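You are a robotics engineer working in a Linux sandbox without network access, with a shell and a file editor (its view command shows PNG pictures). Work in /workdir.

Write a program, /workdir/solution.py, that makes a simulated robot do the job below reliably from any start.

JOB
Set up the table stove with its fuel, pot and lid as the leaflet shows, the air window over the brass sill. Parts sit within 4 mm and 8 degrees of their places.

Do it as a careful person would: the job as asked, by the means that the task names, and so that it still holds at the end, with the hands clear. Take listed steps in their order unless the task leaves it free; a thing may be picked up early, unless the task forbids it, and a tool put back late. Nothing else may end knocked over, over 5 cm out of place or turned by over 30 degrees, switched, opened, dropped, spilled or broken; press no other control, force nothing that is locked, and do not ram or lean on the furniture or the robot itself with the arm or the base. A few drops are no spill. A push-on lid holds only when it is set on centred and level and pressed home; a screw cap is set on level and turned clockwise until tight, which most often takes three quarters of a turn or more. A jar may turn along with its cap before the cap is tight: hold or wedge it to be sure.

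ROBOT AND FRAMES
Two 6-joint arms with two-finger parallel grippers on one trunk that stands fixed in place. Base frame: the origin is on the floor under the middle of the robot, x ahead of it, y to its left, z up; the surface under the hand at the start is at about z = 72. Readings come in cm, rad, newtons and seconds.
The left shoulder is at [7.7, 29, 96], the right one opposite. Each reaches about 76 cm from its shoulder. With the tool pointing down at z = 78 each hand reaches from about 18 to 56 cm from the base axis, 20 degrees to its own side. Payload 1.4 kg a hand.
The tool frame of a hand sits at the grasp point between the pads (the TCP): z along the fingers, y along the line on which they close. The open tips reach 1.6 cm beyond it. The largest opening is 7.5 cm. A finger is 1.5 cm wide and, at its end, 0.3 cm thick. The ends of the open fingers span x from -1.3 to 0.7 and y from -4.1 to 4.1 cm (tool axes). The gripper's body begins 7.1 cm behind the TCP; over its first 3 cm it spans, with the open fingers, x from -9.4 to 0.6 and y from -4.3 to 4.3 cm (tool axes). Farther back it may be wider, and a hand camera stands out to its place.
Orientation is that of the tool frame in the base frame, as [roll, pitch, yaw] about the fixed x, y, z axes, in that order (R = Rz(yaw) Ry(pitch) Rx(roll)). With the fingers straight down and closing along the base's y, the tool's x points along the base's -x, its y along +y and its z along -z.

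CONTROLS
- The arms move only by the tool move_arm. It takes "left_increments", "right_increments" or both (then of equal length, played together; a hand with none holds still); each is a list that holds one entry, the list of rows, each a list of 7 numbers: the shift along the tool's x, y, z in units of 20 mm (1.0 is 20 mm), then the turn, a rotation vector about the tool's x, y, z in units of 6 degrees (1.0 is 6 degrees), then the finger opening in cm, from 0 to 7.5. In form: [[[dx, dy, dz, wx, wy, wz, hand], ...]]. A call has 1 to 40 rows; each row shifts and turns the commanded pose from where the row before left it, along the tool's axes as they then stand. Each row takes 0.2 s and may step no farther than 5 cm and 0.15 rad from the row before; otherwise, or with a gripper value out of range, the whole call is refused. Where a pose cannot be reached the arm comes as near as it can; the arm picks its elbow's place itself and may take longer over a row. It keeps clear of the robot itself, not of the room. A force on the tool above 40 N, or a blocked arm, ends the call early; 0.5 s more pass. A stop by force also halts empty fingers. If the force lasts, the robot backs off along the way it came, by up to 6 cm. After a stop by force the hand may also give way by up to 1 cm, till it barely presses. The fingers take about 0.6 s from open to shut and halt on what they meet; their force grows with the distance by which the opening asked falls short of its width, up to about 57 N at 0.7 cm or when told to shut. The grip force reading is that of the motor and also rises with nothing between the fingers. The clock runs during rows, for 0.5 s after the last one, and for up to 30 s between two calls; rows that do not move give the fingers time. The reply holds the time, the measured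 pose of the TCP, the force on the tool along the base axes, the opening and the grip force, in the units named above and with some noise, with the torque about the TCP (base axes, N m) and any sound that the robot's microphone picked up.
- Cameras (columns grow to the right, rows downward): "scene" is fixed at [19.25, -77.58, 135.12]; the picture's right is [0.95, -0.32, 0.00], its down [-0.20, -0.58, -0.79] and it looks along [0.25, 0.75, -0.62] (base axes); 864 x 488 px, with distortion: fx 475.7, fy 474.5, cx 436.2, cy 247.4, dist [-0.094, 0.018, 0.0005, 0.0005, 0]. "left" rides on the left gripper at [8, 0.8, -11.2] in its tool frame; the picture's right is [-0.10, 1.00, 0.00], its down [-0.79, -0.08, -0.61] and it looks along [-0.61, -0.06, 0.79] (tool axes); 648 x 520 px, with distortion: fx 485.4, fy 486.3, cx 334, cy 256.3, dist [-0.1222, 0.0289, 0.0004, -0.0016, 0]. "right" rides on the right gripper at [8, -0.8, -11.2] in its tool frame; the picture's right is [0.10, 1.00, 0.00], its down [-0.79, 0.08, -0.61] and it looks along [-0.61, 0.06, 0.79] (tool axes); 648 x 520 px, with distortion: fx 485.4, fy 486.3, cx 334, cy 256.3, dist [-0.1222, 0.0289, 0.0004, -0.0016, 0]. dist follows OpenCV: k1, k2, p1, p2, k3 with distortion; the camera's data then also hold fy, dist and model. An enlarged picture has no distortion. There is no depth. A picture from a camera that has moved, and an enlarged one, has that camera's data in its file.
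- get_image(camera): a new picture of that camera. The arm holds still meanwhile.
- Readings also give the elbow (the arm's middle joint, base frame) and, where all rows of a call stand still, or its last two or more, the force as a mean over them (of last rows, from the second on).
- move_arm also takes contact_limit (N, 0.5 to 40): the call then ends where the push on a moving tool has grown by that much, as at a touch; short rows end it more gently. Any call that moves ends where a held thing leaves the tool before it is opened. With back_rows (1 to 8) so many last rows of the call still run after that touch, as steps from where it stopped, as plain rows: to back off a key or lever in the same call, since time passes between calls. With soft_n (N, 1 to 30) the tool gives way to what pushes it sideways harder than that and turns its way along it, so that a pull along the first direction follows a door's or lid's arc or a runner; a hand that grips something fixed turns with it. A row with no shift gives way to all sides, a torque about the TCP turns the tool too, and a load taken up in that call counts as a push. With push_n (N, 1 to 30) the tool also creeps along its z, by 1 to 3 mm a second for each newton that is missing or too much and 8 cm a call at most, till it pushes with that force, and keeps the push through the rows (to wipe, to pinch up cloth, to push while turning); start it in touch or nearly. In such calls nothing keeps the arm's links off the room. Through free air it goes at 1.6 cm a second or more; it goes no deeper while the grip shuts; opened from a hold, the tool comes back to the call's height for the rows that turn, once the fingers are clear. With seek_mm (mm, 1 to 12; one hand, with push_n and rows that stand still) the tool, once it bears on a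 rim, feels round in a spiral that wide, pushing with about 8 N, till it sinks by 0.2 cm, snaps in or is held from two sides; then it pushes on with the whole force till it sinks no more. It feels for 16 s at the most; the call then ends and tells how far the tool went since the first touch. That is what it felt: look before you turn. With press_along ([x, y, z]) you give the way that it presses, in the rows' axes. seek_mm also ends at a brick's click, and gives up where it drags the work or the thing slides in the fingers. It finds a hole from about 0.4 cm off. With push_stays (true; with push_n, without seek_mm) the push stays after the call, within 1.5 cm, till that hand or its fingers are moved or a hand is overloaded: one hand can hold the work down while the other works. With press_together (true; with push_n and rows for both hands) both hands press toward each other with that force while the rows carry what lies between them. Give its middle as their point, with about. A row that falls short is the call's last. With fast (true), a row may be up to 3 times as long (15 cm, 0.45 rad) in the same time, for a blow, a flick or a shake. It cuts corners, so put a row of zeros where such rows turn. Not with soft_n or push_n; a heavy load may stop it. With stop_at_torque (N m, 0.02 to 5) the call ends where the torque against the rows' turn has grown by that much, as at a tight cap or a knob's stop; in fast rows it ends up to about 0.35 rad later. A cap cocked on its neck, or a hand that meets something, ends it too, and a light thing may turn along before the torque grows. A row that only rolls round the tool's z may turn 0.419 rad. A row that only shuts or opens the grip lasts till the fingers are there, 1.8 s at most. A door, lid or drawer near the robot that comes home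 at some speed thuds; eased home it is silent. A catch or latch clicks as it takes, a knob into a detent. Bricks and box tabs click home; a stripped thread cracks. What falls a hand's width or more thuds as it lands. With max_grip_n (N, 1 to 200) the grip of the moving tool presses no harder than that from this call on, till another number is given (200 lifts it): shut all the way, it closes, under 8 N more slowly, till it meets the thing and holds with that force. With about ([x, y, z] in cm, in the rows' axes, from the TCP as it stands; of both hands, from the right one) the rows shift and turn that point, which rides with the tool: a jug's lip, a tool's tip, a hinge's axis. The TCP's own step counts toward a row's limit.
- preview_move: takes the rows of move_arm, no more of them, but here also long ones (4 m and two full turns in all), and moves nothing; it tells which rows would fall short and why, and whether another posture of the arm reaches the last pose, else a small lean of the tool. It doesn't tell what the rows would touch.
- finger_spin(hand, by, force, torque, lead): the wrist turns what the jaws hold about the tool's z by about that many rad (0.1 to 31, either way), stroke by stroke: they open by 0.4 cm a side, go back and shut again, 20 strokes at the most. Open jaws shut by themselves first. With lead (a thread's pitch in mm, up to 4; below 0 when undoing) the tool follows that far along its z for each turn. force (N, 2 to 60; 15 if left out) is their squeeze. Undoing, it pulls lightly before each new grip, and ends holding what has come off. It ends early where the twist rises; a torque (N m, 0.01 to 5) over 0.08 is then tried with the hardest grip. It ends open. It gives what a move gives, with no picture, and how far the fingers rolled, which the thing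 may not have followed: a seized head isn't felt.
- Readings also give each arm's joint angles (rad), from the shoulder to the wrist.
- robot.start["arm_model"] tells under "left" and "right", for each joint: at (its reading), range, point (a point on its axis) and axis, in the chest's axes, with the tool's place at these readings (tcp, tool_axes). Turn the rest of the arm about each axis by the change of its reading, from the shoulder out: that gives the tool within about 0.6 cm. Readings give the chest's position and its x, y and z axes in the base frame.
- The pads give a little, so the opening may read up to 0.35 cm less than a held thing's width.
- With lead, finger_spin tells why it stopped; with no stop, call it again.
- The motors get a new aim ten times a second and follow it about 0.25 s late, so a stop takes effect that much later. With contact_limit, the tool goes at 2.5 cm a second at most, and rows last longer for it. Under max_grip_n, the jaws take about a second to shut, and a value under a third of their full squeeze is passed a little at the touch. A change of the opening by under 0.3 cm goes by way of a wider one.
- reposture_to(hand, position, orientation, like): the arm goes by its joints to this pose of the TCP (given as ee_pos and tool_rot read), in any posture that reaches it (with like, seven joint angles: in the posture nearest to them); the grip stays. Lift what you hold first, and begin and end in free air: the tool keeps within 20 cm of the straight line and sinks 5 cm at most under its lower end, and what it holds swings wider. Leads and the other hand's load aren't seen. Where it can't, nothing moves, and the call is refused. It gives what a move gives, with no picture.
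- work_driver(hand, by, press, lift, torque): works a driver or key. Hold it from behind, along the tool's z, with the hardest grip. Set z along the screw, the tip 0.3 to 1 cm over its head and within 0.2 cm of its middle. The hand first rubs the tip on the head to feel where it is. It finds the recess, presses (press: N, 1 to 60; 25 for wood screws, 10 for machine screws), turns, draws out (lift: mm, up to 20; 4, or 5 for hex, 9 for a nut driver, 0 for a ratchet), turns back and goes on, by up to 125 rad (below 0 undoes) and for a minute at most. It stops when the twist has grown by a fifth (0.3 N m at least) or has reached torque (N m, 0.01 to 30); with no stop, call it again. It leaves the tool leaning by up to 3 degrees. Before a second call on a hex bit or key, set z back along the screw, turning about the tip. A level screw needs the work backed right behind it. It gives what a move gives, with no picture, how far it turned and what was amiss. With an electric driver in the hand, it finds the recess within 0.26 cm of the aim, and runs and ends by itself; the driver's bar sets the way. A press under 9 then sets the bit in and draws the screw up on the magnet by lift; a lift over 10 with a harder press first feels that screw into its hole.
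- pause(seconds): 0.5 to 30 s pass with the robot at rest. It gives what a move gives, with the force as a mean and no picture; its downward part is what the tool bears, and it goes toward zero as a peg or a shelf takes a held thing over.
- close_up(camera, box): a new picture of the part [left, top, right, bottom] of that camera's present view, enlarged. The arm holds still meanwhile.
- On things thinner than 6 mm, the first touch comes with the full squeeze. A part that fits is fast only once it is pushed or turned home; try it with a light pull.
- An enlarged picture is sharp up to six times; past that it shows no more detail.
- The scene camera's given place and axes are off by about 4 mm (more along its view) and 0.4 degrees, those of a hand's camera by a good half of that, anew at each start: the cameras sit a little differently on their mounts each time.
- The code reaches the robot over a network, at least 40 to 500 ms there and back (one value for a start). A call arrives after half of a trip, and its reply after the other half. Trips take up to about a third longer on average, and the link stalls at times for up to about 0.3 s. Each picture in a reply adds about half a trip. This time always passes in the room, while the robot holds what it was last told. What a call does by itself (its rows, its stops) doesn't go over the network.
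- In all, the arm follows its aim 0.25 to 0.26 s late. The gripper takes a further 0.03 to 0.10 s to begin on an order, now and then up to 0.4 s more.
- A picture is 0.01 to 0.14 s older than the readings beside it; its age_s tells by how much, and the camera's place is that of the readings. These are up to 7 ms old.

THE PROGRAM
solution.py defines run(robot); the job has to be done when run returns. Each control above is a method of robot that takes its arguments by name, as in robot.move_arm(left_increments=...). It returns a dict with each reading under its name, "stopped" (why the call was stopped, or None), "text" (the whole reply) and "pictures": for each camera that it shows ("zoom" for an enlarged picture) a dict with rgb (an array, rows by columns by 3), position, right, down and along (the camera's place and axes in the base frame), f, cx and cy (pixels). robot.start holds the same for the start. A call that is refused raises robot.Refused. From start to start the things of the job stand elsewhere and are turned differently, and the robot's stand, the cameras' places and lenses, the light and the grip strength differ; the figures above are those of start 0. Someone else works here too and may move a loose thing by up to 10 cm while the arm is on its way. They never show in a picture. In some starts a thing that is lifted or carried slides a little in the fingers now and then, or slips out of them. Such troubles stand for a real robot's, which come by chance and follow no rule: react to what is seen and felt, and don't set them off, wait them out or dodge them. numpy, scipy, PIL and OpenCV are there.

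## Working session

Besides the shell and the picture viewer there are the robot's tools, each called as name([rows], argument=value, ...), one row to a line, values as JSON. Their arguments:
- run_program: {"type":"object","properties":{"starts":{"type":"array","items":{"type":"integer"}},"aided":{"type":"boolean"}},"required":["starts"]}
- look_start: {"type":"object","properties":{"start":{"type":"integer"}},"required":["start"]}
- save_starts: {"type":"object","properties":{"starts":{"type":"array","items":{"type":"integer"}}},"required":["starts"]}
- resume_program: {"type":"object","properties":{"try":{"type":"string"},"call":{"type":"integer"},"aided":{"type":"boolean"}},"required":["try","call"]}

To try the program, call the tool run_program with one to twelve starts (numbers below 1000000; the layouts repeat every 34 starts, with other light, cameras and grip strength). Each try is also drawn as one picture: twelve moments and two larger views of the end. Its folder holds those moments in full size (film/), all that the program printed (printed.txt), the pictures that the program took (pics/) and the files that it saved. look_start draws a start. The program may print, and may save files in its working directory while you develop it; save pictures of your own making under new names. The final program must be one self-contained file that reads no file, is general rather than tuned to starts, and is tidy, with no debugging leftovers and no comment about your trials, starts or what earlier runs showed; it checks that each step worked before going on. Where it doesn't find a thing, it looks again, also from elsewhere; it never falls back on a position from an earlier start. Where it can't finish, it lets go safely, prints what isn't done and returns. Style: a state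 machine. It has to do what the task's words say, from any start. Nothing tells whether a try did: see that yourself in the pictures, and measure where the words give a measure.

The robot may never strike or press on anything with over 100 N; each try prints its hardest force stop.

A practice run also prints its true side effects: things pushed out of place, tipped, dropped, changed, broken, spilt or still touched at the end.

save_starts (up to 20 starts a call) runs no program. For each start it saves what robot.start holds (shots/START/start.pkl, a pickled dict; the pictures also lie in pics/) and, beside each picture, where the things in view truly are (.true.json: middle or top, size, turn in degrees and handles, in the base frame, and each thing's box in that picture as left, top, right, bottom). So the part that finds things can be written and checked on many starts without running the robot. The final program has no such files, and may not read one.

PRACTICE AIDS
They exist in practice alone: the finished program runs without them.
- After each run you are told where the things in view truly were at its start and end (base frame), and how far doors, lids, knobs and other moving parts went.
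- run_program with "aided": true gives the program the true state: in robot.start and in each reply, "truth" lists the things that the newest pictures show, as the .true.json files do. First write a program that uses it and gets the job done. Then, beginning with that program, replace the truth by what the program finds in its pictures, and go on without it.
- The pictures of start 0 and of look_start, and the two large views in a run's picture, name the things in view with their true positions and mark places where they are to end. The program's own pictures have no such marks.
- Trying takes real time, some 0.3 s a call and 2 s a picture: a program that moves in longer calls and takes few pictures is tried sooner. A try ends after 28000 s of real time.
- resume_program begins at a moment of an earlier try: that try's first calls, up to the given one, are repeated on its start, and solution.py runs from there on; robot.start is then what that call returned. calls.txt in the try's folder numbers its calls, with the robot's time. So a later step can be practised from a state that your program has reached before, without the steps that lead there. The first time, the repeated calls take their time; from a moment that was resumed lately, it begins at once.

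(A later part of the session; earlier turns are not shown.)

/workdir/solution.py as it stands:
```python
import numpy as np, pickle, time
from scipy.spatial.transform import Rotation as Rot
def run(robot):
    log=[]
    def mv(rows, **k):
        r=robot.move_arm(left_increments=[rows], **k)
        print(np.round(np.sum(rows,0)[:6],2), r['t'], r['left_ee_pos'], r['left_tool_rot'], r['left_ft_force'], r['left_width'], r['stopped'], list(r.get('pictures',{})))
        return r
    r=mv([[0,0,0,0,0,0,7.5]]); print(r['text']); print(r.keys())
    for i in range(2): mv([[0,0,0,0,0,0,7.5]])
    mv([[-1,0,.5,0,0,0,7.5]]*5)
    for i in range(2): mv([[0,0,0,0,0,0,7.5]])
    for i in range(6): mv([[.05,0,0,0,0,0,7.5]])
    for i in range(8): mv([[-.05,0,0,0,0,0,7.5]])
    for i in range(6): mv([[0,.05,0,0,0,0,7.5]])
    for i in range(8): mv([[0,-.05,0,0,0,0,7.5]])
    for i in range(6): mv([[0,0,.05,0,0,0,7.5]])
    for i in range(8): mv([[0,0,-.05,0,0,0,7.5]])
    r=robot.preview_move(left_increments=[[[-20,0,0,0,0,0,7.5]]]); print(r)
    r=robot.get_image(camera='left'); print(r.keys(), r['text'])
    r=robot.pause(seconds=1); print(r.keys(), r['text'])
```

View /workdir/dev/m.png

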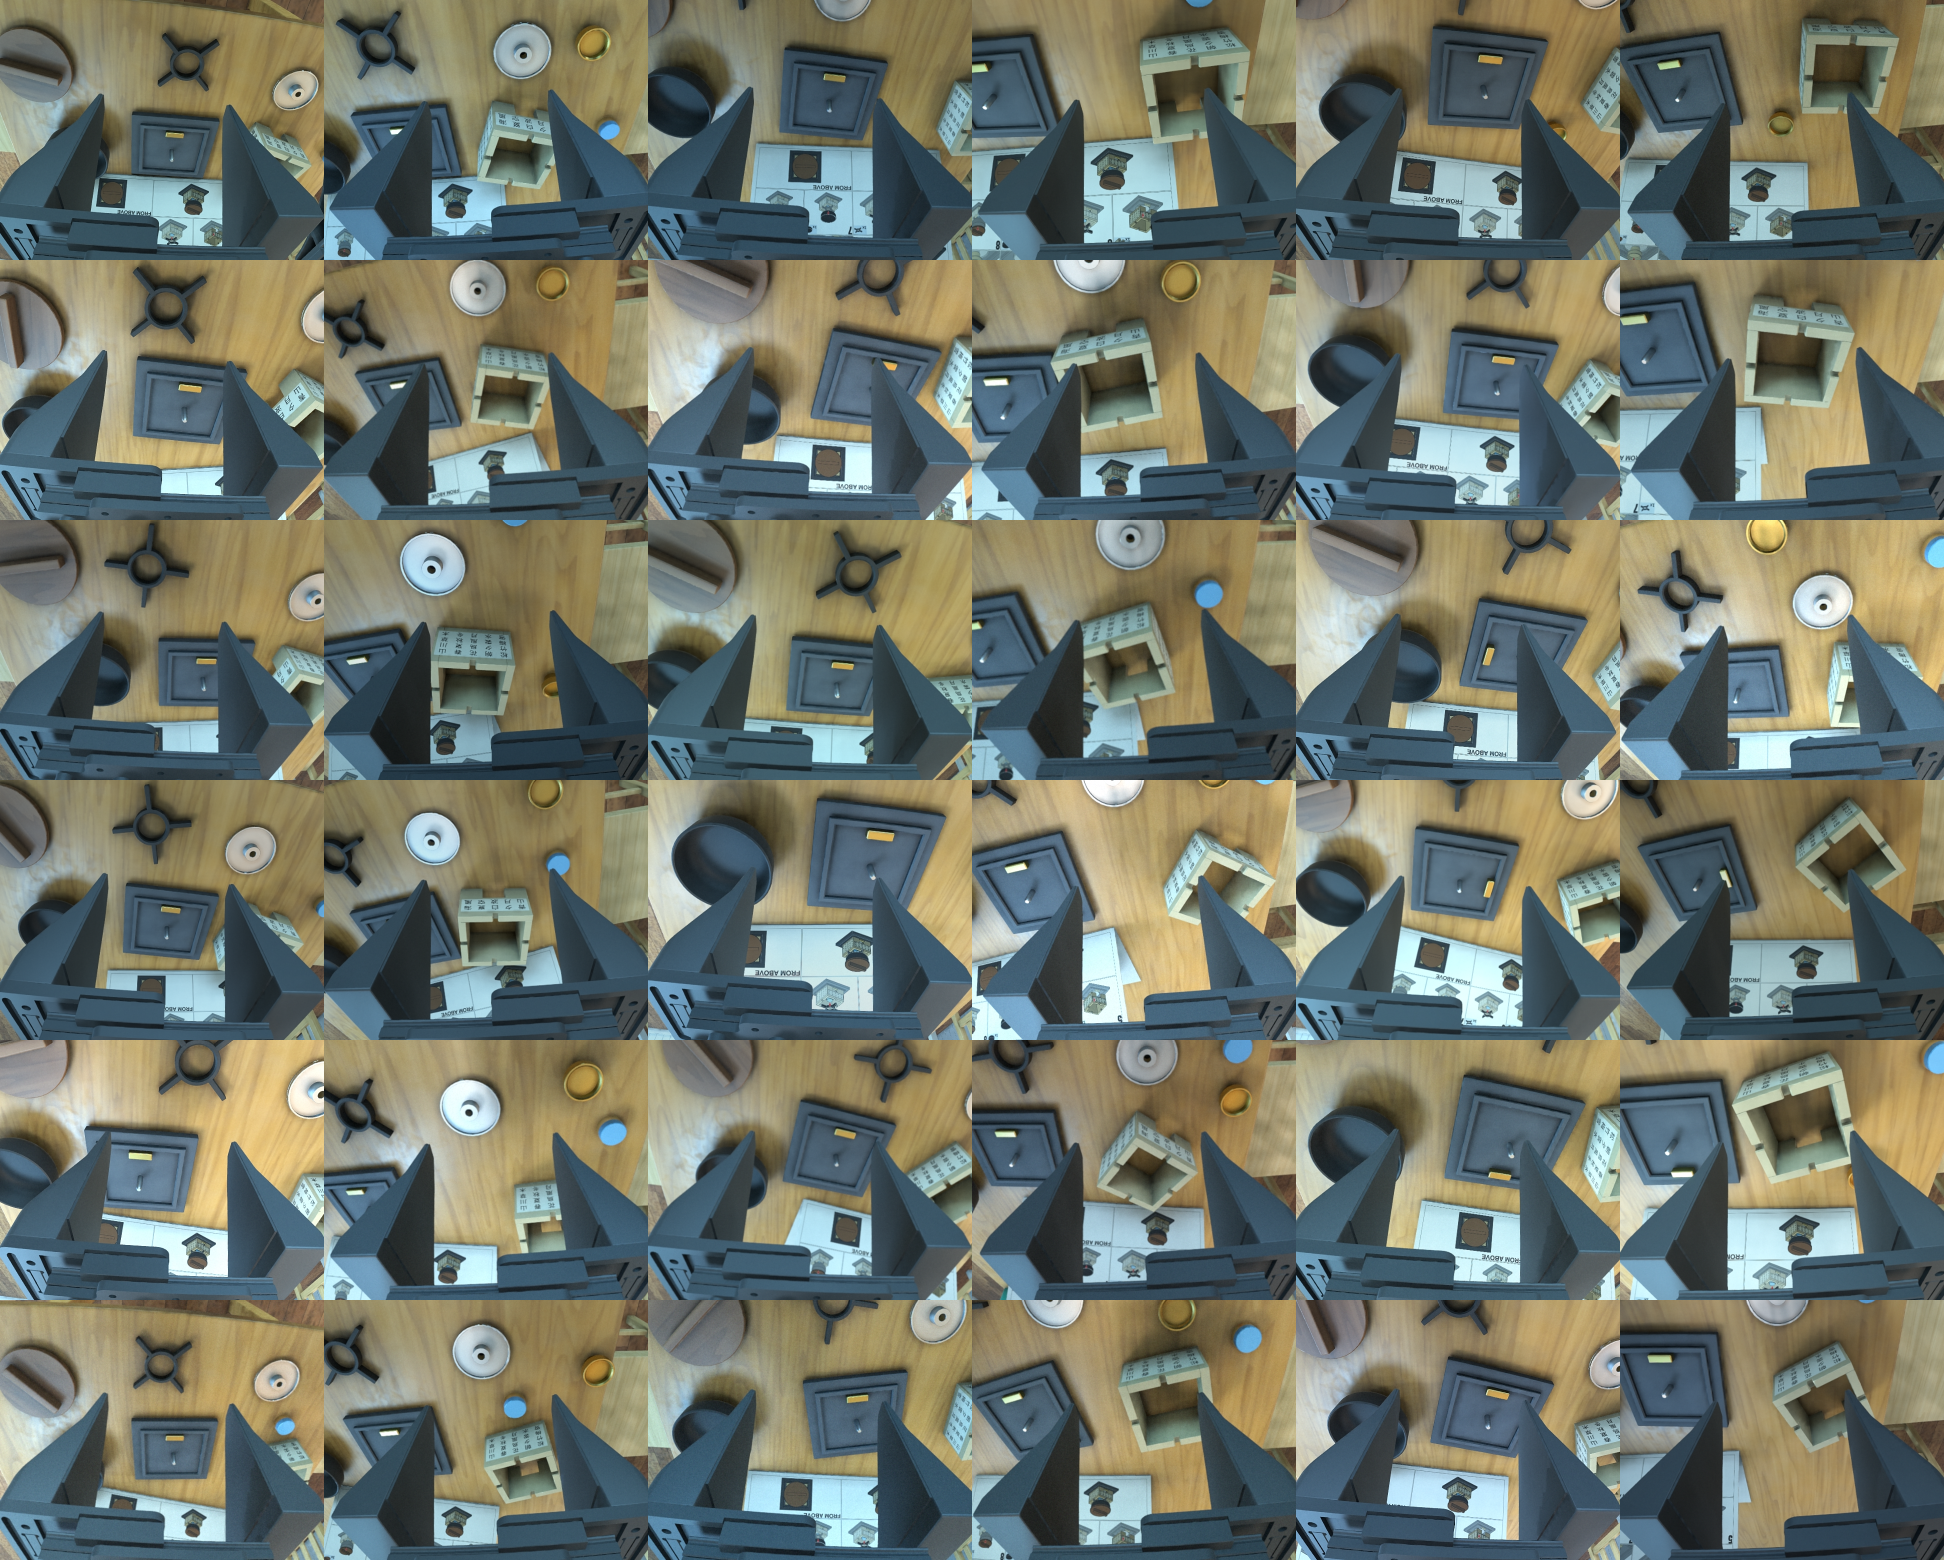

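```bash
cd /workdir; mkdir -p dev/src; cat > dev/src/a_kin.py <<'E'
import numpy as np
import cv2
from scipy.spatial.transform import Rotation

# --------------------------------------------------------------------------------------
# Poses (4 x 4 matrices, cm and rad)
# --------------------------------------------------------------------------------------

X, Y, Z = np.eye(3)
DEG = np.pi / 180


def pose(rot=None, pos=(0, 0, 0)):
    out = np.eye(4)
    if rot is not None:
        out[:3, :3] = rot
    out[:3, 3] = pos
    return out


def turn(vector):
    return cv2.Rodrigues(np.asarray(vector, float))[0]


def turn_vector(rot):
    return Rotation.from_matrix(rot).as_rotvec()


def shift(vector):
    return pose(None, vector)


def upright(x, y, z, yaw):
    return pose(turn(Z * yaw), (x, y, z))


def inverse(frame):
    rot = frame[:3, :3].T
    return pose(rot, -rot @ frame[:3, 3])


def apply(frame, points):
    return np.asarray(points) @ frame[:3, :3].T + frame[:3, 3]


def nudge(step):
    return pose(turn(step[3:]), step[:3])


def difference(first, second):
    """The shift and turn from one pose to another, in the axes of the first."""
    rel = inverse(first) @ second
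    return np.r_[rel[:3, 3], turn_vector(rel[:3, :3])]


def yaw_of(frame):
    return np.arctan2(frame[1, 0] - frame[0, 1], frame[0, 0] + frame[1, 1])


def lean_of(frame):
    return np.arccos(np.clip(frame[2, 2], -1, 1))


def wrap(angle, period=2 * np.pi):
    return (angle + period / 2) % period - period / 2


def unit(vectors):
    return vectors / (np.linalg.norm(vectors, axis=-1, keepdims=True) + 1e-12)


def length(vectors):
    return np.linalg.norm(vectors, axis=-1)


# --------------------------------------------------------------------------------------
# Arm kinematics. Joints: base yaw, shoulder, elbow, wrist pitch, wrist swing, roll
# --------------------------------------------------------------------------------------

SHOULDER_OUT, UPPER_ARM, FOREARM, WRIST_DROP = 2.0, 26.4, np.array([24.5, 6.0]), 7.4
TCP_FROM_WRIST = np.array([4.4, 0.0, 16.63])
TOOL_DOWN = np.diag([-1.0, 1.0, -1.0])
JOINT_SLOTS = [0, 1, 3, 4, 5, 6]


class Kinematics:
    def __init__(self, model, chest):
        self.origin = np.array([*model["point"][0][:2], model["point"][1][2]]) + np.round(chest, 1)
        self.sign = np.sign(model["axis"][0][2])
        self.limits = np.array(model["range"])[JOINT_SLOTS]

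    def frames(self, q):
        """Points on the six joint axes, their directions, and the tool's pose."""
        base = turn(Z * self.sign * q[0])
        shoulder = self.origin + base @ X * SHOULDER_OUT
        elbow = shoulder + base @ turn(Y * q[1]) @ Z * UPPER_ARM
        knuckle = elbow + base @ turn(Y * (q[1] + q[2] - np.pi / 2)) @ [FOREARM[0], 0, FOREARM[1]]
        pitched = base @ turn(Y * (q[1] + q[2] + q[3] - np.pi))
        wrist = knuckle - pitched @ Z * WRIST_DROP
        swung = pitched @ turn(-X * self.sign * (q[4] - np.pi / 2))
        rot = swung @ turn(-Z * self.sign * q[5]) @ TOOL_DOWN
        points = np.array([self.origin, shoulder, elbow, knuckle, wrist, wrist])
        axes = np.array([Z * self.sign, base @ Y, base @ Y, base @ Y,
                         -self.sign * pitched @ X, -self.sign * swung @ Z])
        return points, axes, pose(rot, wrist + rot @ TCP_FROM_WRIST)

    def forward(self, q):
        return self.frames(q)[2]

    def jacobian(self, q):
        """Shift of the TCP and turn of the tool (base axes) for each joint."""
        points, axes, tool = self.frames(q)
        return np.vstack([np.cross(axes, tool[:3, 3] - points).T, axes.T])

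    def solve(self, tools):
        """Joint angles for one tool pose or a stack of them; NaN where out of reach."""
        rot = tools[..., :3, :3] @ TOOL_DOWN
        wrist = tools[..., :3, 3] - tools[..., :3, :3] @ TCP_FROM_WRIST - self.origin
        yaw = np.arctan2(wrist[..., 1], wrist[..., 0])
        cos, sin = np.cos(yaw)[..., None], np.sin(yaw)[..., None]
        outward = cos * rot[..., 0, :] + sin * rot[..., 1, :]
        sideways = cos * rot[..., 1, :] - sin * rot[..., 0, :]
        pitch = np.arctan2(outward[..., 2], rot[..., 2, 2])
        swing = -np.arcsin(np.clip(sideways[..., 2], -1, 1))
        roll = np.arctan2(sideways[..., 0], sideways[..., 1])
        out = length(wrist[..., :2]) - SHOULDER_OUT + WRIST_DROP * np.sin(pitch)
        up = wrist[..., 2] + WRIST_DROP * np.cos(pitch)
        forearm = length(FOREARM)
        with np.errstate(invalid="ignore"):
            bend = np.arccos((out ** 2 + up ** 2 - UPPER_ARM ** 2 - forearm ** 2) / (2 * UPPER_ARM * forearm))
        shoulder = np.arctan2(out, up) - np.arctan2(forearm * np.sin(bend), UPPER_ARM + forearm * np.cos(bend))
        elbow = bend + np.arctan2(FOREARM[1], FOREARM[0])
        return np.stack([self.sign * yaw, shoulder, elbow, pitch + np.pi - shoulder - elbow,
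                         np.pi / 2 - self.sign * swing, -self.sign * roll], axis=-1)

    def margin(self, q):
        """How far (rad) the joints stay from their ends and the elbow from being straight."""
        low = self.limits[:, 0].copy()
        low[2] = 0.45
        room = np.minimum(q - low, self.limits[:, 1] - q).min(axis=-1)
        return np.where(np.isnan(room), -1.0, room)


def tool_pose(point, heading, tilt=0.0):
    """The tool with level jaws, its camera behind `heading`, its fingers leaning that way by `tilt`."""
    return pose(turn(Z * heading) @ turn(-Y * tilt) @ TOOL_DOWN, point)
E
cat > dev/t_kin.py <<'E'
import sys,pickle; sys.path.insert(0,'/workdir/dev/src')
from a_kin import *
np.set_printoptions(precision=4, suppress=True, linewidth=150)
for s in (0,3,13):
  d=pickle.load(open(f'/workdir/shots/{s}/start.pkl','rb'))
  for side in ('left','right'):
    k=Kinematics(d['arm_model'][side],d['chest position'])
    q=np.array(d[side+'_joint angles'])[JOINT_SLOTS]
    T=pose(Rotation.from_euler('xyz',d[side+'_tool_rot']).as_matrix(),d[side+'_ee_pos'])
    p=d['pictures'][side]; C=pose(np.array([p['right'],p['down'],p['along']]).T,p['position'])
    M=inverse(T)@C
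    print(k.origin,difference(k.forward(q),T), k.solve(T)-q, M[:3,3],M[:3,2], M[:3,0])
q=np.array([.3,.5,1.2,.8,1.2,-1.]); print(k.solve(k.forward(q)))
E
python3 dev/t_kin.py
cat > dev/explore_body.py <<'E'

import pickle
class SimpleArm:
    def __init__(s, robot, side):
        s.robot, s.side = robot, side
        s.kin = Kinematics(robot.start['arm_model'][side], robot.start['chest position'])
        s.read(robot.start); s.cmd = s.tool.copy(); s.width=7.5
    def read(s, r):
        s.r={k:v for k,v in r.items() if k not in('pictures','text')}
        s.tool = pose(Rotation.from_euler('xyz', r[s.side+'_tool_rot']).as_matrix(), r[s.side+'_ee_pos'])
        s.q=np.array(r[s.side+'_joint angles'])[JOINT_SLOTS]
    def go(s, T, width=None, step=3.0):
        if width is not None: s.width=width
        q0,q1=s.kin.solve(s.cmd),s.kin.solve(T)
        d=difference(s.cmd,T)
        n=int(max(1,np.ceil(max(length(d[:3])/step, length(d[3:])/0.1, np.abs(q1-q0).max()/0.1))))
        rows=[]
        for i in range(1,n+1):
            N=s.kin.forward(q0+(q1-q0)*i/n); d=difference(s.cmd,N); s.cmd=N
            rows.append([*(d[:3]/2),*(d[3:]/(6*DEG)),s.width])
        rows+= [[0,0,0,0,0,0,s.width]]*2
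        for i in range(0,len(rows),40):
            r=s.robot.move_arm(**{s.side+'_increments':[rows[i:i+40]]})
            if r['stopped']: print('STOP',r['stopped'])
        s.read(r); s.qc=q1
        return r
MOUNT={'left':np.array([8,.8,-11.2]),'right':np.array([8,-.8,-11.2])}
def run(robot):
    rng=np.random.default_rng(int(abs(robot.start['left_ee_pos'][0])*100))
    arms={s:SimpleArm(robot,s) for s in ('left','right')}
    truth={t['name']:t for t in robot.start['truth']} if isinstance(robot.start['truth'],list) else None
    print(truth)
    base=np.array(truth['slate stove base']['centre'])
    log=[]
    park={'left':tool_pose([26,36,99],0.2,0.1),'right':tool_pose([26,-36,99],-0.2,0.1)}
    for side,other in (('left','right'),('right','left')):
        arms[other].go(park[other]); a=arms[side]
        n=0
        while n<26:
            head=rng.uniform(-1.3,1.3); tilt=rng.uniform(-.25,.5)
            T=tool_pose([0,0,0],head,tilt)@pose(turn(X*rng.uniform(-.15,.15)))
            look=T[:3,:3]@unit(np.array([-.45,0,.89]))
            target=base+np.r_[rng.uniform(-6,3),rng.uniform(-5,5),0]
            T[:3,3]=target-look*rng.uniform(28,45)-T[:3,:3]@MOUNT[side]
            q=a.kin.solve(T); cam=apply(T,MOUNT[side])
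            if a.kin.margin(q)<.05 or T[2,3]<85 or cam[2]<90 or T[0,3]<22 or cam[0]<19 or abs(T[1,3])>32: continue
            if (T[1,3] if side=='left' else -T[1,3])<-14 or (cam[1] if side=='left' else -cam[1])<-14: continue
            a.go(T); n+=1
            p=robot.get_image(camera=side)['pictures'][side]
            log.append(dict(side=side,pic=p,q=a.q,qc=a.qc,tool=a.tool,r=a.r))
    pickle.dump(dict(log=log,start=robot.start),open('log.pkl','wb'))
E
cat dev/src/a_kin.py dev/explore_body.py > solution.py
```

```text
[ 6. 30. 96.] [ 0.0148 -0.044   0.0204 -0.0001 -0.      0.0017] [ 0.0016  0.0004  0.0003 -0.0007  0.0001 -0.    ] [  8.0154   0.7853 -11.209 ] [-0.6096 -0.0606  0.7904] [-0.0981  0.9952  0.0007]
[  6. -30.  96.] [-0.0209 -0.0401 -0.0151 -0.001  -0.0003  0.0014] [-0.0018 -0.0013  0.001  -0.0005 -0.0006 -0.0004] [  7.9759  -0.8127 -11.0069] [-0.6104  0.0594  0.7899] [0.0978 0.9953 0.0008]
[ 6. 30. 96.] [ 0.03   -0.0183 -0.0307  0.0005  0.0011 -0.0003] [ 0.0004  0.     -0.001   0.0017 -0.001   0.0007] [  7.9616   0.6949 -11.2019] [-0.6076 -0.0594  0.7921] [-0.0987  0.9951 -0.0011]
[  6. -30.  96.] [ 0.023  -0.0091  0.0358  0.001   0.0021 -0.0014] [ 0.0002  0.0014  0.      0.0009 -0.0002 -0.0013] [  7.9232  -0.79   -11.0028] [-0.6082  0.0609  0.7915] [ 0.0969  0.9952 -0.0021]
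[ 6. 30. 96.] [ 0.0076 -0.0158 -0.0308  0.0008 -0.0007  0.0005] [ 0.0004 -0.0009 -0.0001 -0.0001 -0.0001 -0.    ] [  7.9647   0.7316 -11.2054] [-0.6098 -0.0595  0.7903] [-0.0977  0.9952 -0.0004]
[  6. -30.  96.] [ 0.0006  0.011  -0.0146 -0.0011 -0.0001  0.0004] [-0.0003 -0.0003 -0.0002  0.0002 -0.001   0.0002] [  7.9673  -0.815  -11.0051] [-0.6096  0.0598  0.7903] [ 0.0972  0.9953 -0.0003]
[ 0.3  0.5  1.2  0.8  1.2 -1. ]
```

run_program(starts=[0,3,6], aided=true)

```text
start 0: the program ran to its end; ended at 211 s after 106 calls; force stops 0; side effects: none; picture: runs/004_start0/film.png
truly, at the start (base frame, cm): slate stove base middle [54.2, -3.2, 74.3], turned -78.0 degrees; round ash pan middle [33.0, 7.0, 72.9], turned -9.0 degrees; brass fire cup middle [43.1, 22.3, 73.5], turned -6.0 degrees; blue fuel tablet middle [44.1, 28.9, 73.2], turned -167.0 degrees; clay stove middle [57.2, 17.1, 76.1], turned -167.0 degrees; iron cross trivet middle [34.4, -11.0, 72.8], turned -52.0 degrees; black stew pot middle [55.4, -22.6, 74.9], turned -88.0 degrees; wooden pot lid middle [37.0, -33.4, 73.9], turned 121.0 degrees
truly, at the end (base frame, cm): slate stove base middle [54.2, -3.2, 74.3], turned -78.0 degrees; round ash pan middle [33.0, 7.0, 72.9], turned -9.0 degrees; brass fire cup middle [43.1, 22.3, 73.5], turned -6.0 degrees; blue fuel tablet middle [44.1, 28.9, 73.2], turned -167.0 degrees; clay stove middle [57.2, 17.1, 76.1], turned -167.0 degrees; iron cross trivet middle [34.4, -11.0, 72.8], turned -52.0 degrees; black stew pot middle [55.4, -22.6, 74.9], turned -88.0 degrees; wooden pot lid middle [37.0, -33.4, 73.9], turned 121.0 degrees; leaflet middle [76.6, -6.6, 85.3], turned -90.0 degrees
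{'slate stove base': {'name': 'slate stove base', 'centre': [54.2, -3.2, 74.3], 'size': [17.6, 17.6, 4.7], 'yaw': -78.0, 'tilt': 0, 'foot_top_z': [72.0, 76.7]}, 'round ash pan': {'name': 'round ash pan', 'centre': [33.0, 7.0, 72.9], 'size': [8.8, 8.8, 1.8], 'yaw': -9.0, 'tilt': 0, 'foot_top_z': [72.0, 73.8]}, 'brass fire cup': {'name': 'brass fire cup', 'centre': [43.1, 22.3, 73.5], 'size': [4.9, 4.9, 3.1], 'yaw': -6.0, 'tilt': 0, 'foot_top_z': [72.0, 75.1]}, 'blue fuel tablet': {'name': 'blue fuel tablet', 'centre': [44.1, 28.9, 73.2], 'size': [3.8, 3.8, 2.4], 'yaw': -167.0, 'tilt': 0, 'foot_top_z': [72.0, 74.4]}, 'clay stove': {'name': 'clay stove', 'centre': [57.2, 17.1, 76.1], 'size': [12.0, 12.0, 8.2], 'yaw': -167.0, 'tilt': 0, 'foot_top_z': [72.0, 80.2]}, 'iron cross trivet': {'name': 'iron cross trivet', 'centre': [34.4, -11.0, 72.8], 'size': [12.6, 12.6, 1.6], 'yaw': -52.0, 'tilt': 0, 'foot_top_z': [72.0, 73.6]}, 'black stew pot': {'name': 'black stew pot', 'centre': [55.4, -22.6, 74.9], 'size': [13.6, 13.6, 5.7], 'yaw': -88.0, 'tilt': 0, 'foot_top_z': [72.0, 77.7]}, 'wooden pot lid': {'name': 'wooden pot lid', 'centre': [37.0, -33.4, 73.9], 'size': [14.2, 14.2, 3.8], 'yaw': 121.0, 'tilt': 0, 'foot_top_z': [72.0, 75.8]}}

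start 3: the program ran to its end; ended at 179 s after 106 calls; force stops 0; side effects: none; picture: runs/004_start3/film.png
truly, at the start (base frame, cm): slate stove base middle [42.0, -6.0, 74.3], turned -90.0 degrees; round ash pan middle [23.2, 8.1, 72.9], turned 49.0 degrees; brass fire cup middle [51.0, 10.2, 73.5], turned 119.0 degrees; blue fuel tablet middle [22.7, 23.0, 73.2], turned 161.0 degrees; clay stove middle [39.4, 20.8, 76.1], turned -97.0 degrees; iron cross trivet middle [24.7, -10.7, 72.8], turned 177.0 degrees; black stew pot middle [47.0, -25.0, 74.9], turned 76.0 degrees; wooden pot lid middle [26.1, -31.9, 73.9], turned -17.0 degrees; leaflet middle [70.7, -7.5, 85.3], turned -98.0 degrees
truly, at the end (base frame, cm): slate stove base middle [42.0, -6.0, 74.3], turned -90.0 degrees; round ash pan middle [23.2, 8.1, 72.9], turned 49.0 degrees; brass fire cup middle [51.0, 10.2, 73.5], turned 119.0 degrees; blue fuel tablet middle [22.7, 23.0, 73.2], turned 161.0 degrees; clay stove middle [39.4, 20.8, 76.1], turned -97.0 degrees; iron cross trivet middle [24.7, -10.7, 72.8], turned 177.0 degrees; black stew pot middle [47.0, -25.0, 74.9], turned 76.0 degrees; wooden pot lid middle [26.1, -31.9, 73.9], turned -17.0 degrees; leaflet middle [70.7, -7.5, 85.3], turned -98.0 degrees
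{'slate stove base': {'name': 'slate stove base', 'centre': [42.0, -6.0, 74.3], 'size': [17.6, 17.6, 4.7], 'yaw': -90.0, 'tilt': 0, 'foot_top_z': [72.0, 76.7]}, 'round ash pan': {'name': 'round ash pan', 'centre': [23.2, 8.1, 72.9], 'size': [8.8, 8.8, 1.8], 'yaw': 49.0, 'tilt': 0, 'foot_top_z': [72.0, 73.8]}, 'brass fire cup': {'name': 'brass fire cup', 'centre': [51.0, 10.2, 73.5], 'size': [4.9, 4.9, 3.1], 'yaw': 119.0, 'tilt': 0, 'foot_top_z': [72.0, 75.1]}, 'blue fuel tablet': {'name': 'blue fuel tablet', 'centre': [22.7, 23.0, 73.2], 'size': [3.8, 3.8, 2.4], 'yaw': 161.0, 'tilt': 0, 'foot_top_z': [72.0, 74.4]}, 'clay stove': {'name': 'clay stove', 'centre': [39.4, 20.8, 76.1], 'size': [12.0, 12.0, 8.2], 'yaw': -97.0, 'tilt': 0, 'foot_top_z': [72.0, 80.2]}, 'iron cross trivet': {'name': 'iron cross trivet', 'centre': [24.7, -10.7, 72.8], 'size': [12.6, 12.6, 1.6], 'yaw': 177.0, 'tilt': 0, 'foot_top_z': [72.0, 73.6]}, 'black stew pot': {'name': 'black stew pot', 'centre': [47.0, -25.0, 74.9], 'size': [13.6, 13.6, 5.7], 'yaw': 76.0, 'tilt': 0, 'foot_top_z': [72.0, 77.7]}, 'wooden pot lid': {'name': 'wooden pot lid', 'centre': [26.1, -31.9, 73.9], 'size': [14.2, 14.2, 3.8], 'yaw': -17.0, 'tilt': 0, 'foot_top_z': [72.0, 75.8]}, 'leaflet': {'name': 'leaflet', 'centre': [70.7, -7.5, 85.3], 'size': [42.0, 19.3, 26.5], 'yaw': -98.0, 'tilt': 0, 'foot_top_z': [72.0, 98.5]}}

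start 6: the program ran to its end; ended at 171 s after 106 calls; force stops 0; side effects: none; picture: runs/004_start6/film.png
truly, at the start (base frame, cm): slate stove base middle [43.7, 1.7, 74.3], turned -92.0 degrees; round ash pan middle [25.1, 19.7, 72.9], turned 178.0 degrees; brass fire cup middle [25.6, 30.8, 73.5], turned 173.0 degrees; blue fuel tablet middle [32.9, 38.8, 73.2], turned 73.0 degrees; clay stove middle [45.2, 22.5, 76.1], turned -104.0 degrees; iron cross trivet middle [25.0, 0.0, 72.8], turned -48.0 degrees; black stew pot middle [42.2, -22.2, 74.9], turned -75.0 degrees; wooden pot lid middle [24.6, -20.0, 73.9], turned 0.0 degrees; leaflet middle [66.4, -6.1, 85.3], turned -95.0 degrees
truly, at the end (base frame, cm): slate stove base middle [43.7, 1.7, 74.3], turned -92.0 degrees; round ash pan middle [25.1, 19.7, 72.9], turned 178.0 degrees; brass fire cup middle [25.6, 30.8, 73.5], turned 173.0 degrees; blue fuel tablet middle [32.9, 38.8, 73.2], turned 73.0 degrees; clay stove middle [45.2, 22.5, 76.1], turned -104.0 degrees; iron cross trivet middle [25.0, 0.0, 72.8], turned -48.0 degrees; black stew pot middle [42.2, -22.2, 74.9], turned -75.0 degrees; wooden pot lid middle [24.6, -20.0, 73.9], turned 0.0 degrees; leaflet middle [66.4, -6.1, 85.3], turned -95.0 degrees
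{'slate stove base': {'name': 'slate stove base', 'centre': [43.7, 1.7, 74.3], 'size': [17.6, 17.6, 4.7], 'yaw': -92.0, 'tilt': 0, 'foot_top_z': [72.0, 76.7]}, 'round ash pan': {'name': 'round ash pan', 'centre': [25.1, 19.7, 72.9], 'size': [8.8, 8.8, 1.8], 'yaw': 178.0, 'tilt': 0, 'foot_top_z': [72.0, 73.8]}, 'brass fire cup': {'name': 'brass fire cup', 'centre': [25.6, 30.8, 73.5], 'size': [4.9, 4.9, 3.1], 'yaw': 173.0, 'tilt': 0, 'foot_top_z': [72.0, 75.1]}, 'blue fuel tablet': {'name': 'blue fuel tablet', 'centre': [32.9, 38.8, 73.2], 'size': [3.8, 3.8, 2.4], 'yaw': 73.0, 'tilt': 0, 'foot_top_z': [72.0, 74.4]}, 'clay stove': {'name': 'clay stove', 'centre': [45.2, 22.5, 76.1], 'size': [12.0, 12.0, 8.2], 'yaw': -104.0, 'tilt': 0, 'foot_top_z': [72.0, 80.2]}, 'iron cross trivet': {'name': 'iron cross trivet', 'centre': [25.0, 0.0, 72.8], 'size': [12.6, 12.6, 1.6], 'yaw': -48.0, 'tilt': 0, 'foot_top_z': [72.0, 73.6]}, 'black stew pot': {'name': 'black stew pot', 'centre': [42.2, -22.2, 74.9], 'size': [13.6, 13.6, 5.7], 'yaw': -75.0, 'tilt': 0, 'foot_top_z': [72.0, 77.7]}, 'wooden pot lid': {'name': 'wooden pot lid', 'centre': [24.6, -20.0, 73.9], 'size': [14.2, 14.2, 3.8], 'yaw': 0.0, 'tilt': 0, 'foot_top_z': [72.0, 75.8]}, 'leaflet': {'name': 'leaflet', 'centre': [66.4, -6.1, 85.3], 'size': [42.0, 19.3, 26.5], 'yaw': -95.0, 'tilt': 0, 'foot_top_z': [72.0, 98.5]}}
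```

```bash
cd /workdir; ls runs runs/004_start0 dev dev/src; python3 - <<'E'
import pickle, cv2, numpy as np
d=pickle.load(open('/workdir/runs/004_start0/log.pkl','rb'))
L=d['log']; print(len(L))
ims=[cv2.resize(e['pic']['rgb'][...,::-1],(324,260),interpolation=cv2.INTER_AREA) for e in L[::4][:12]]
cv2.imwrite('/workdir/dev/m.png',np.vstack([np.hstack(ims[i:i+4]) for i in range(0,12,4)]))
np.set_printoptions(precision=4,suppress=True,linewidth=150)
for side in('left','right'):
    prev=None;E=[];S=[]
    for e in L:
        if e['side']!=side: continue
        if prev is not None: E.append(e['qc']-e['q']); S.append(np.sign(e['qc']-prev))
        prev=e['qc']
    E=np.array(E);S=np.array(S)
    for j in range(6): print(side,j,'+',E[S[:,j]>0,j].mean().round(4),E[S[:,j]>0,j].std().round(4),'-',E[S[:,j]<0,j].mean().round(4),E[S[:,j]<0,j].std().round(4))
E
```

```text
dev:
explore_body.py
k0.py
m.png
m2.png
src
t_kin.py

dev/src:
a_kin.py

runs:
002_start0
003_start0
004_start0
004_start3
004_start6

runs/004_start0:
calls.txt
film
film.png
log.pkl
pics
printed.txt
solution.py
52
left 0 + 0.0062 0.0022 - -0.0059 0.0023
left 1 + 0.0272 0.0053 - -0.0212 0.0145
left 2 + 0.0128 0.0034 - -0.0243 0.01
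left 3 + 0.0229 0.0061 - -0.0196 0.0126
left 4 + 0.0175 0.0051 - -0.0187 0.0026
left 5 + 0.0172 0.0034 - -0.0165 0.0016
right 0 + 0.0039 0.0019 - -0.0075 0.0022
right 1 + 0.0222 0.01 - -0.0304 0.0068
right 2 + 0.0181 0.0042 - -0.0204 0.0086
right 3 + 0.0194 0.0056 - -0.0206 0.0066
right 4 + 0.0139 0.0038 - -0.0137 0.0062
right 5 + 0.0136 0.0031 - -0.0149 0.0025
```

View /workdir/dev/m.png

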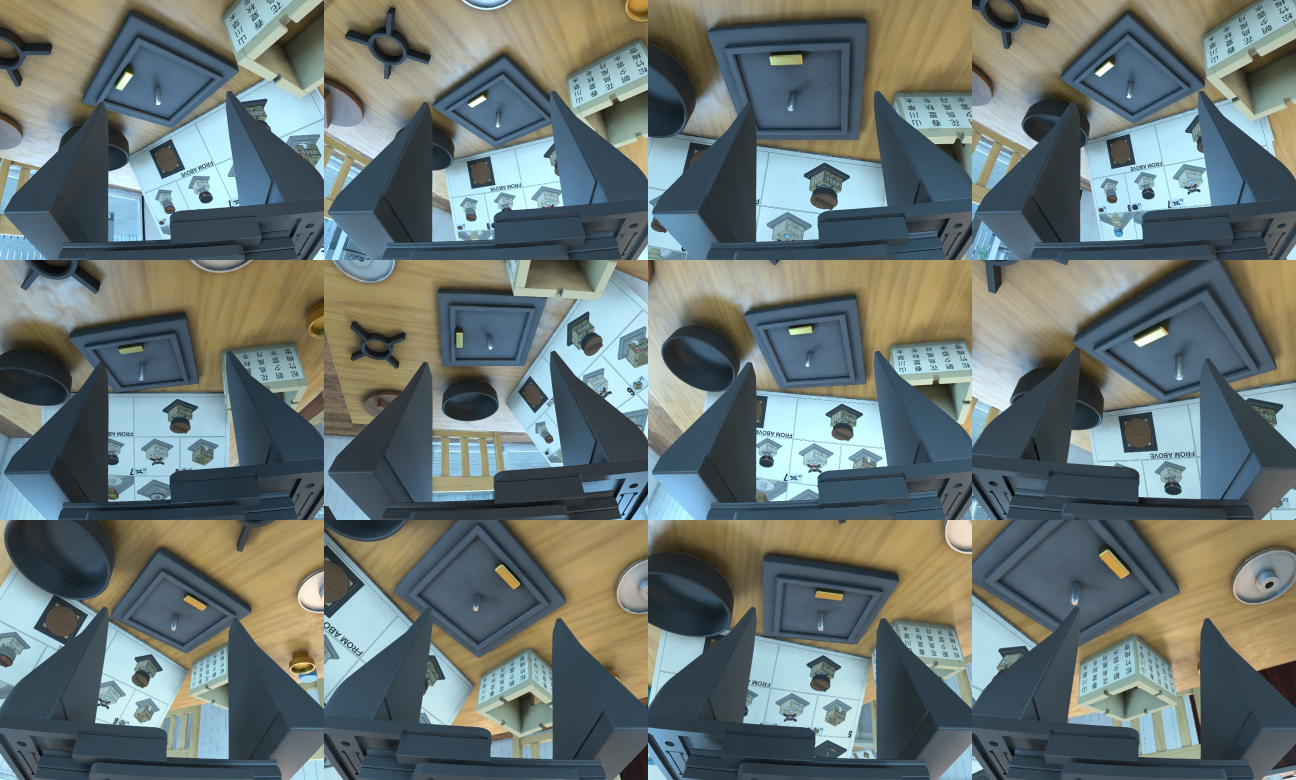

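```bash
cd /workdir; python3 - <<'E'
s=open('dev/explore_body.py').read()
head=s[:s.index('def run(robot)')]
open('dev/simple.py','w').write(head)
open('dev/explore2.py','w').write('''
def proj(p,P):
    C=(np.array(P)-p['position'])@np.array([p['right'],p['down'],p['along']]).T
    return cv2.projectPoints(C.reshape(-1,1,3),np.zeros(3),np.zeros(3),np.array([[p['f'],0,p['cx']],[0,p['fy'],p['cy']],[0,0,1]]),np.array(p['dist']))[0].reshape(-1,2)
def run(robot):
    arms={s:SimpleArm(robot,s) for s in ('left','right')}
    truth={t['name']:t for t in robot.start['truth']}
    log=[]
    sc=robot.start['pictures']['scene']
    def zoom(cam,p,c,rad,name,**k):
        uv=proj(p,c)[0]; r=rad*p['f']/length(np.array(c)-p['position'])
        h,w=p['rgb'].shape[:2]
        box=[max(0,uv[0]-r),max(0,uv[1]-r),min(w,uv[0]+r),min(h,uv[1]+r)]
        if box[2]-box[0]<10 or box[3]-box[1]<10: return
        z=robot.close_up(camera=cam,box=[int(b) for b in box])['pictures']['zoom']
        log.append(dict(cam=cam,name=name,pic=z,**k))
    for side,a in arms.items():
        for w in (7.5,4,2,0):
            a.go(a.cmd,w); robot.pause(seconds=1)
            log.append(dict(cam=side,name='fingers',width=w,pic=robot.get_image(camera=side)['pictures'][side]))
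        a.go(a.cmd,7.5)
        zoom('scene',sc,apply(a.tool,[-2,0,-9]),17,'gripper',tool=a.tool)
    arms['left'].go(tool_pose([30,22,112],-0.2,0.6)); arms['right'].go(tool_pose([30,-22,112],0.2,0.6))
    for n,t in truth.items():
        if n!='leaflet': zoom('scene',sc,t['centre'],t['size'][0]*.68,n)
    for n,t in truth.items():
        if n=='leaflet': continue
        side='left' if t['centre'][1]>3 else 'right'; a=arms[side]
        rad=np.array(t['centre'])-a.kin.origin; h0=np.arctan2(rad[1],rad[0])
        for dh,tilt,dist in ((0,-.35,27),(.7,.25,33),(-.7,.25,33)):
            T=tool_pose([0,0,0],h0+dh,tilt); look=T[:3,:3]@unit(np.array([-.42,0,.9]))
            dist+=t['size'][0]*.3
            T[:3,3]=np.array(t['centre'])-look*dist-T[:3,:3]@MOUNT[side]; cam=apply(T,MOUNT[side])
            if a.kin.margin(a.kin.solve(T))<.03 or T[2,3]<85 or cam[0]<17 or T[0,3]<20: continue
            a.go(T)
            p=robot.get_image(camera=side)['pictures'][side]
            zoom(side,p,t['centre'],t['size'][0]*.75+2.5,n,full=p,q=a.q)
        a.go(tool_pose([30,22*(1 if side=='left' else -1),105],0,0.4))
    pickle.dump(dict(log=log,start=robot.start),open('log.pkl','wb'))
''')
E
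cat dev/src/a_kin.py dev/simple.py dev/explore2.py > solution.py
```

```text
(no output)
```

run_program(starts=[6,12,1], aided=true)

```text
start 6: the program ran to its end; ended at 107 s after 82 calls; force stops 0; side effects: none; picture: runs/005_start6/film.png
truly, at the start (base frame, cm): slate stove base middle [43.7, 1.7, 74.3], turned -92.0 degrees; round ash pan middle [25.1, 19.7, 72.9], turned 178.0 degrees; brass fire cup middle [25.6, 30.8, 73.5], turned 173.0 degrees; blue fuel tablet middle [32.9, 38.8, 73.2], turned 73.0 degrees; clay stove middle [45.2, 22.5, 76.1], turned -104.0 degrees; iron cross trivet middle [25.0, 0.0, 72.8], turned -48.0 degrees; black stew pot middle [42.2, -22.2, 74.9], turned -75.0 degrees; wooden pot lid middle [24.6, -20.0, 73.9], turned 0.0 degrees; leaflet middle [66.4, -6.1, 85.3], turned -95.0 degrees
truly, at the end (base frame, cm): slate stove base middle [43.7, 1.7, 74.3], turned -92.0 degrees; round ash pan middle [25.1, 19.7, 72.9], turned 178.0 degrees; brass fire cup middle [25.6, 30.8, 73.5], turned 173.0 degrees; blue fuel tablet middle [32.9, 38.8, 73.2], turned 73.0 degrees; clay stove middle [45.2, 22.5, 76.1], turned -104.0 degrees; iron cross trivet middle [25.0, 0.0, 72.8], turned -48.0 degrees; black stew pot middle [42.2, -22.2, 74.9], turned -75.0 degrees; wooden pot lid middle [24.6, -20.0, 73.9], turned 0.0 degrees

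start 12: the program ran to its end; ended at 113 s after 85 calls; force stops 0; side effects: none; picture: runs/005_start12/film.png
truly, at the start (base frame, cm): slate stove base middle [42.4, -5.9, 74.3], turned 179.0 degrees; round ash pan middle [23.2, 11.5, 72.9], turned -72.0 degrees; brass fire cup middle [26.2, 29.0, 73.5], turned -39.0 degrees; blue fuel tablet middle [25.2, 21.8, 73.2], turned 81.0 degrees; clay stove middle [41.7, 20.9, 76.1], turned -148.0 degrees; iron cross trivet middle [23.4, -8.8, 72.8], turned 5.0 degrees; black stew pot middle [47.3, -29.1, 74.9], turned 91.0 degrees; wooden pot lid middle [29.1, -31.5, 73.9], turned -71.0 degrees
truly, at the end (base frame, cm): slate stove base middle [42.4, -5.9, 74.3], turned 179.0 degrees; round ash pan middle [23.2, 11.5, 72.9], turned -72.0 degrees; brass fire cup middle [26.2, 29.0, 73.5], turned -39.0 degrees; blue fuel tablet middle [25.2, 21.8, 73.2], turned 81.0 degrees; clay stove middle [41.7, 20.9, 76.1], turned -148.0 degrees; iron cross trivet middle [23.4, -8.8, 72.8], turned 5.0 degrees; black stew pot middle [47.3, -29.1, 74.9], turned 91.0 degrees; wooden pot lid middle [29.1, -31.5, 73.9], turned -71.0 degrees

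start 1: the program ran to its end; ended at 123 s after 91 calls; force stops 0; side effects: none; picture: runs/005_start1/film.png
truly, at the start (base frame, cm): slate stove base middle [54.3, -4.7, 74.3], turned -90.0 degrees; round ash pan middle [37.2, 17.3, 72.9], turned -59.0 degrees; brass fire cup middle [35.7, 27.4, 73.5], turned 92.0 degrees; blue fuel tablet middle [53.0, 33.8, 73.2], turned 114.0 degrees; clay stove middle [53.3, 15.9, 76.1], turned -108.0 degrees; iron cross trivet middle [34.3, -4.4, 72.8], turned -45.0 degrees; black stew pot middle [55.5, -24.6, 74.9], turned -89.0 degrees; wooden pot lid middle [37.4, -31.3, 73.9], turned -103.0 degrees
truly, at the end (base frame, cm): slate stove base middle [54.3, -4.7, 74.3], turned -90.0 degrees; round ash pan middle [37.2, 17.3, 72.9], turned -59.0 degrees; clay stove middle [53.3, 15.9, 76.1], turned -108.0 degrees; iron cross trivet middle [34.3, -4.4, 72.8], turned -45.0 degrees; black stew pot middle [55.5, -24.6, 74.9], turned -89.0 degrees; wooden pot lid middle [37.4, -31.3, 73.9], turned -103.0 degrees
```

```bash
cd /workdir; python3 - <<'E'
import pickle, cv2, numpy as np
def sq(i,n=480):
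    h,w=i.shape[:2]; s=n/max(h,w); i=cv2.resize(i,(int(w*s),int(h*s)),interpolation=cv2.INTER_AREA)
    return np.pad(i,((0,n-i.shape[0]),(0,n-i.shape[1]),(0,0)))
L=pickle.load(open('runs/005_start6/log.pkl','rb'))['log']
ims=[]
for e in L:
    if e['cam']=='scene' and e['name']!='gripper':
        i=e['pic']['rgb'][...,::-1]; h,w=i.shape[:2]; i=i[:,(w-h)//2:(w+h)//2]; ims.append(sq(i,400))
cv2.imwrite('dev/m.png',np.vstack([np.hstack(ims[:4]),np.hstack(ims[4:8])]))
ims=[]
for s in (6,12):
  for e in pickle.load(open(f'runs/005_start{s}/log.pkl','rb'))['log']:
    if e['name']=='gripper':
        i=e['pic']['rgb'][...,::-1]; h,w=i.shape[:2]; i=i[:,(w-h)//2:(w+h)//2]; ims.append(sq(i,400))
f=[sq(e['pic']['rgb'][...,::-1],400)[:322] for e in L if e['name']=='fingers'][:4]
cv2.imwrite('dev/m2.png',np.vstack([np.hstack(ims[:4]),np.hstack(f)]))
E
```

```text
(no output)
```

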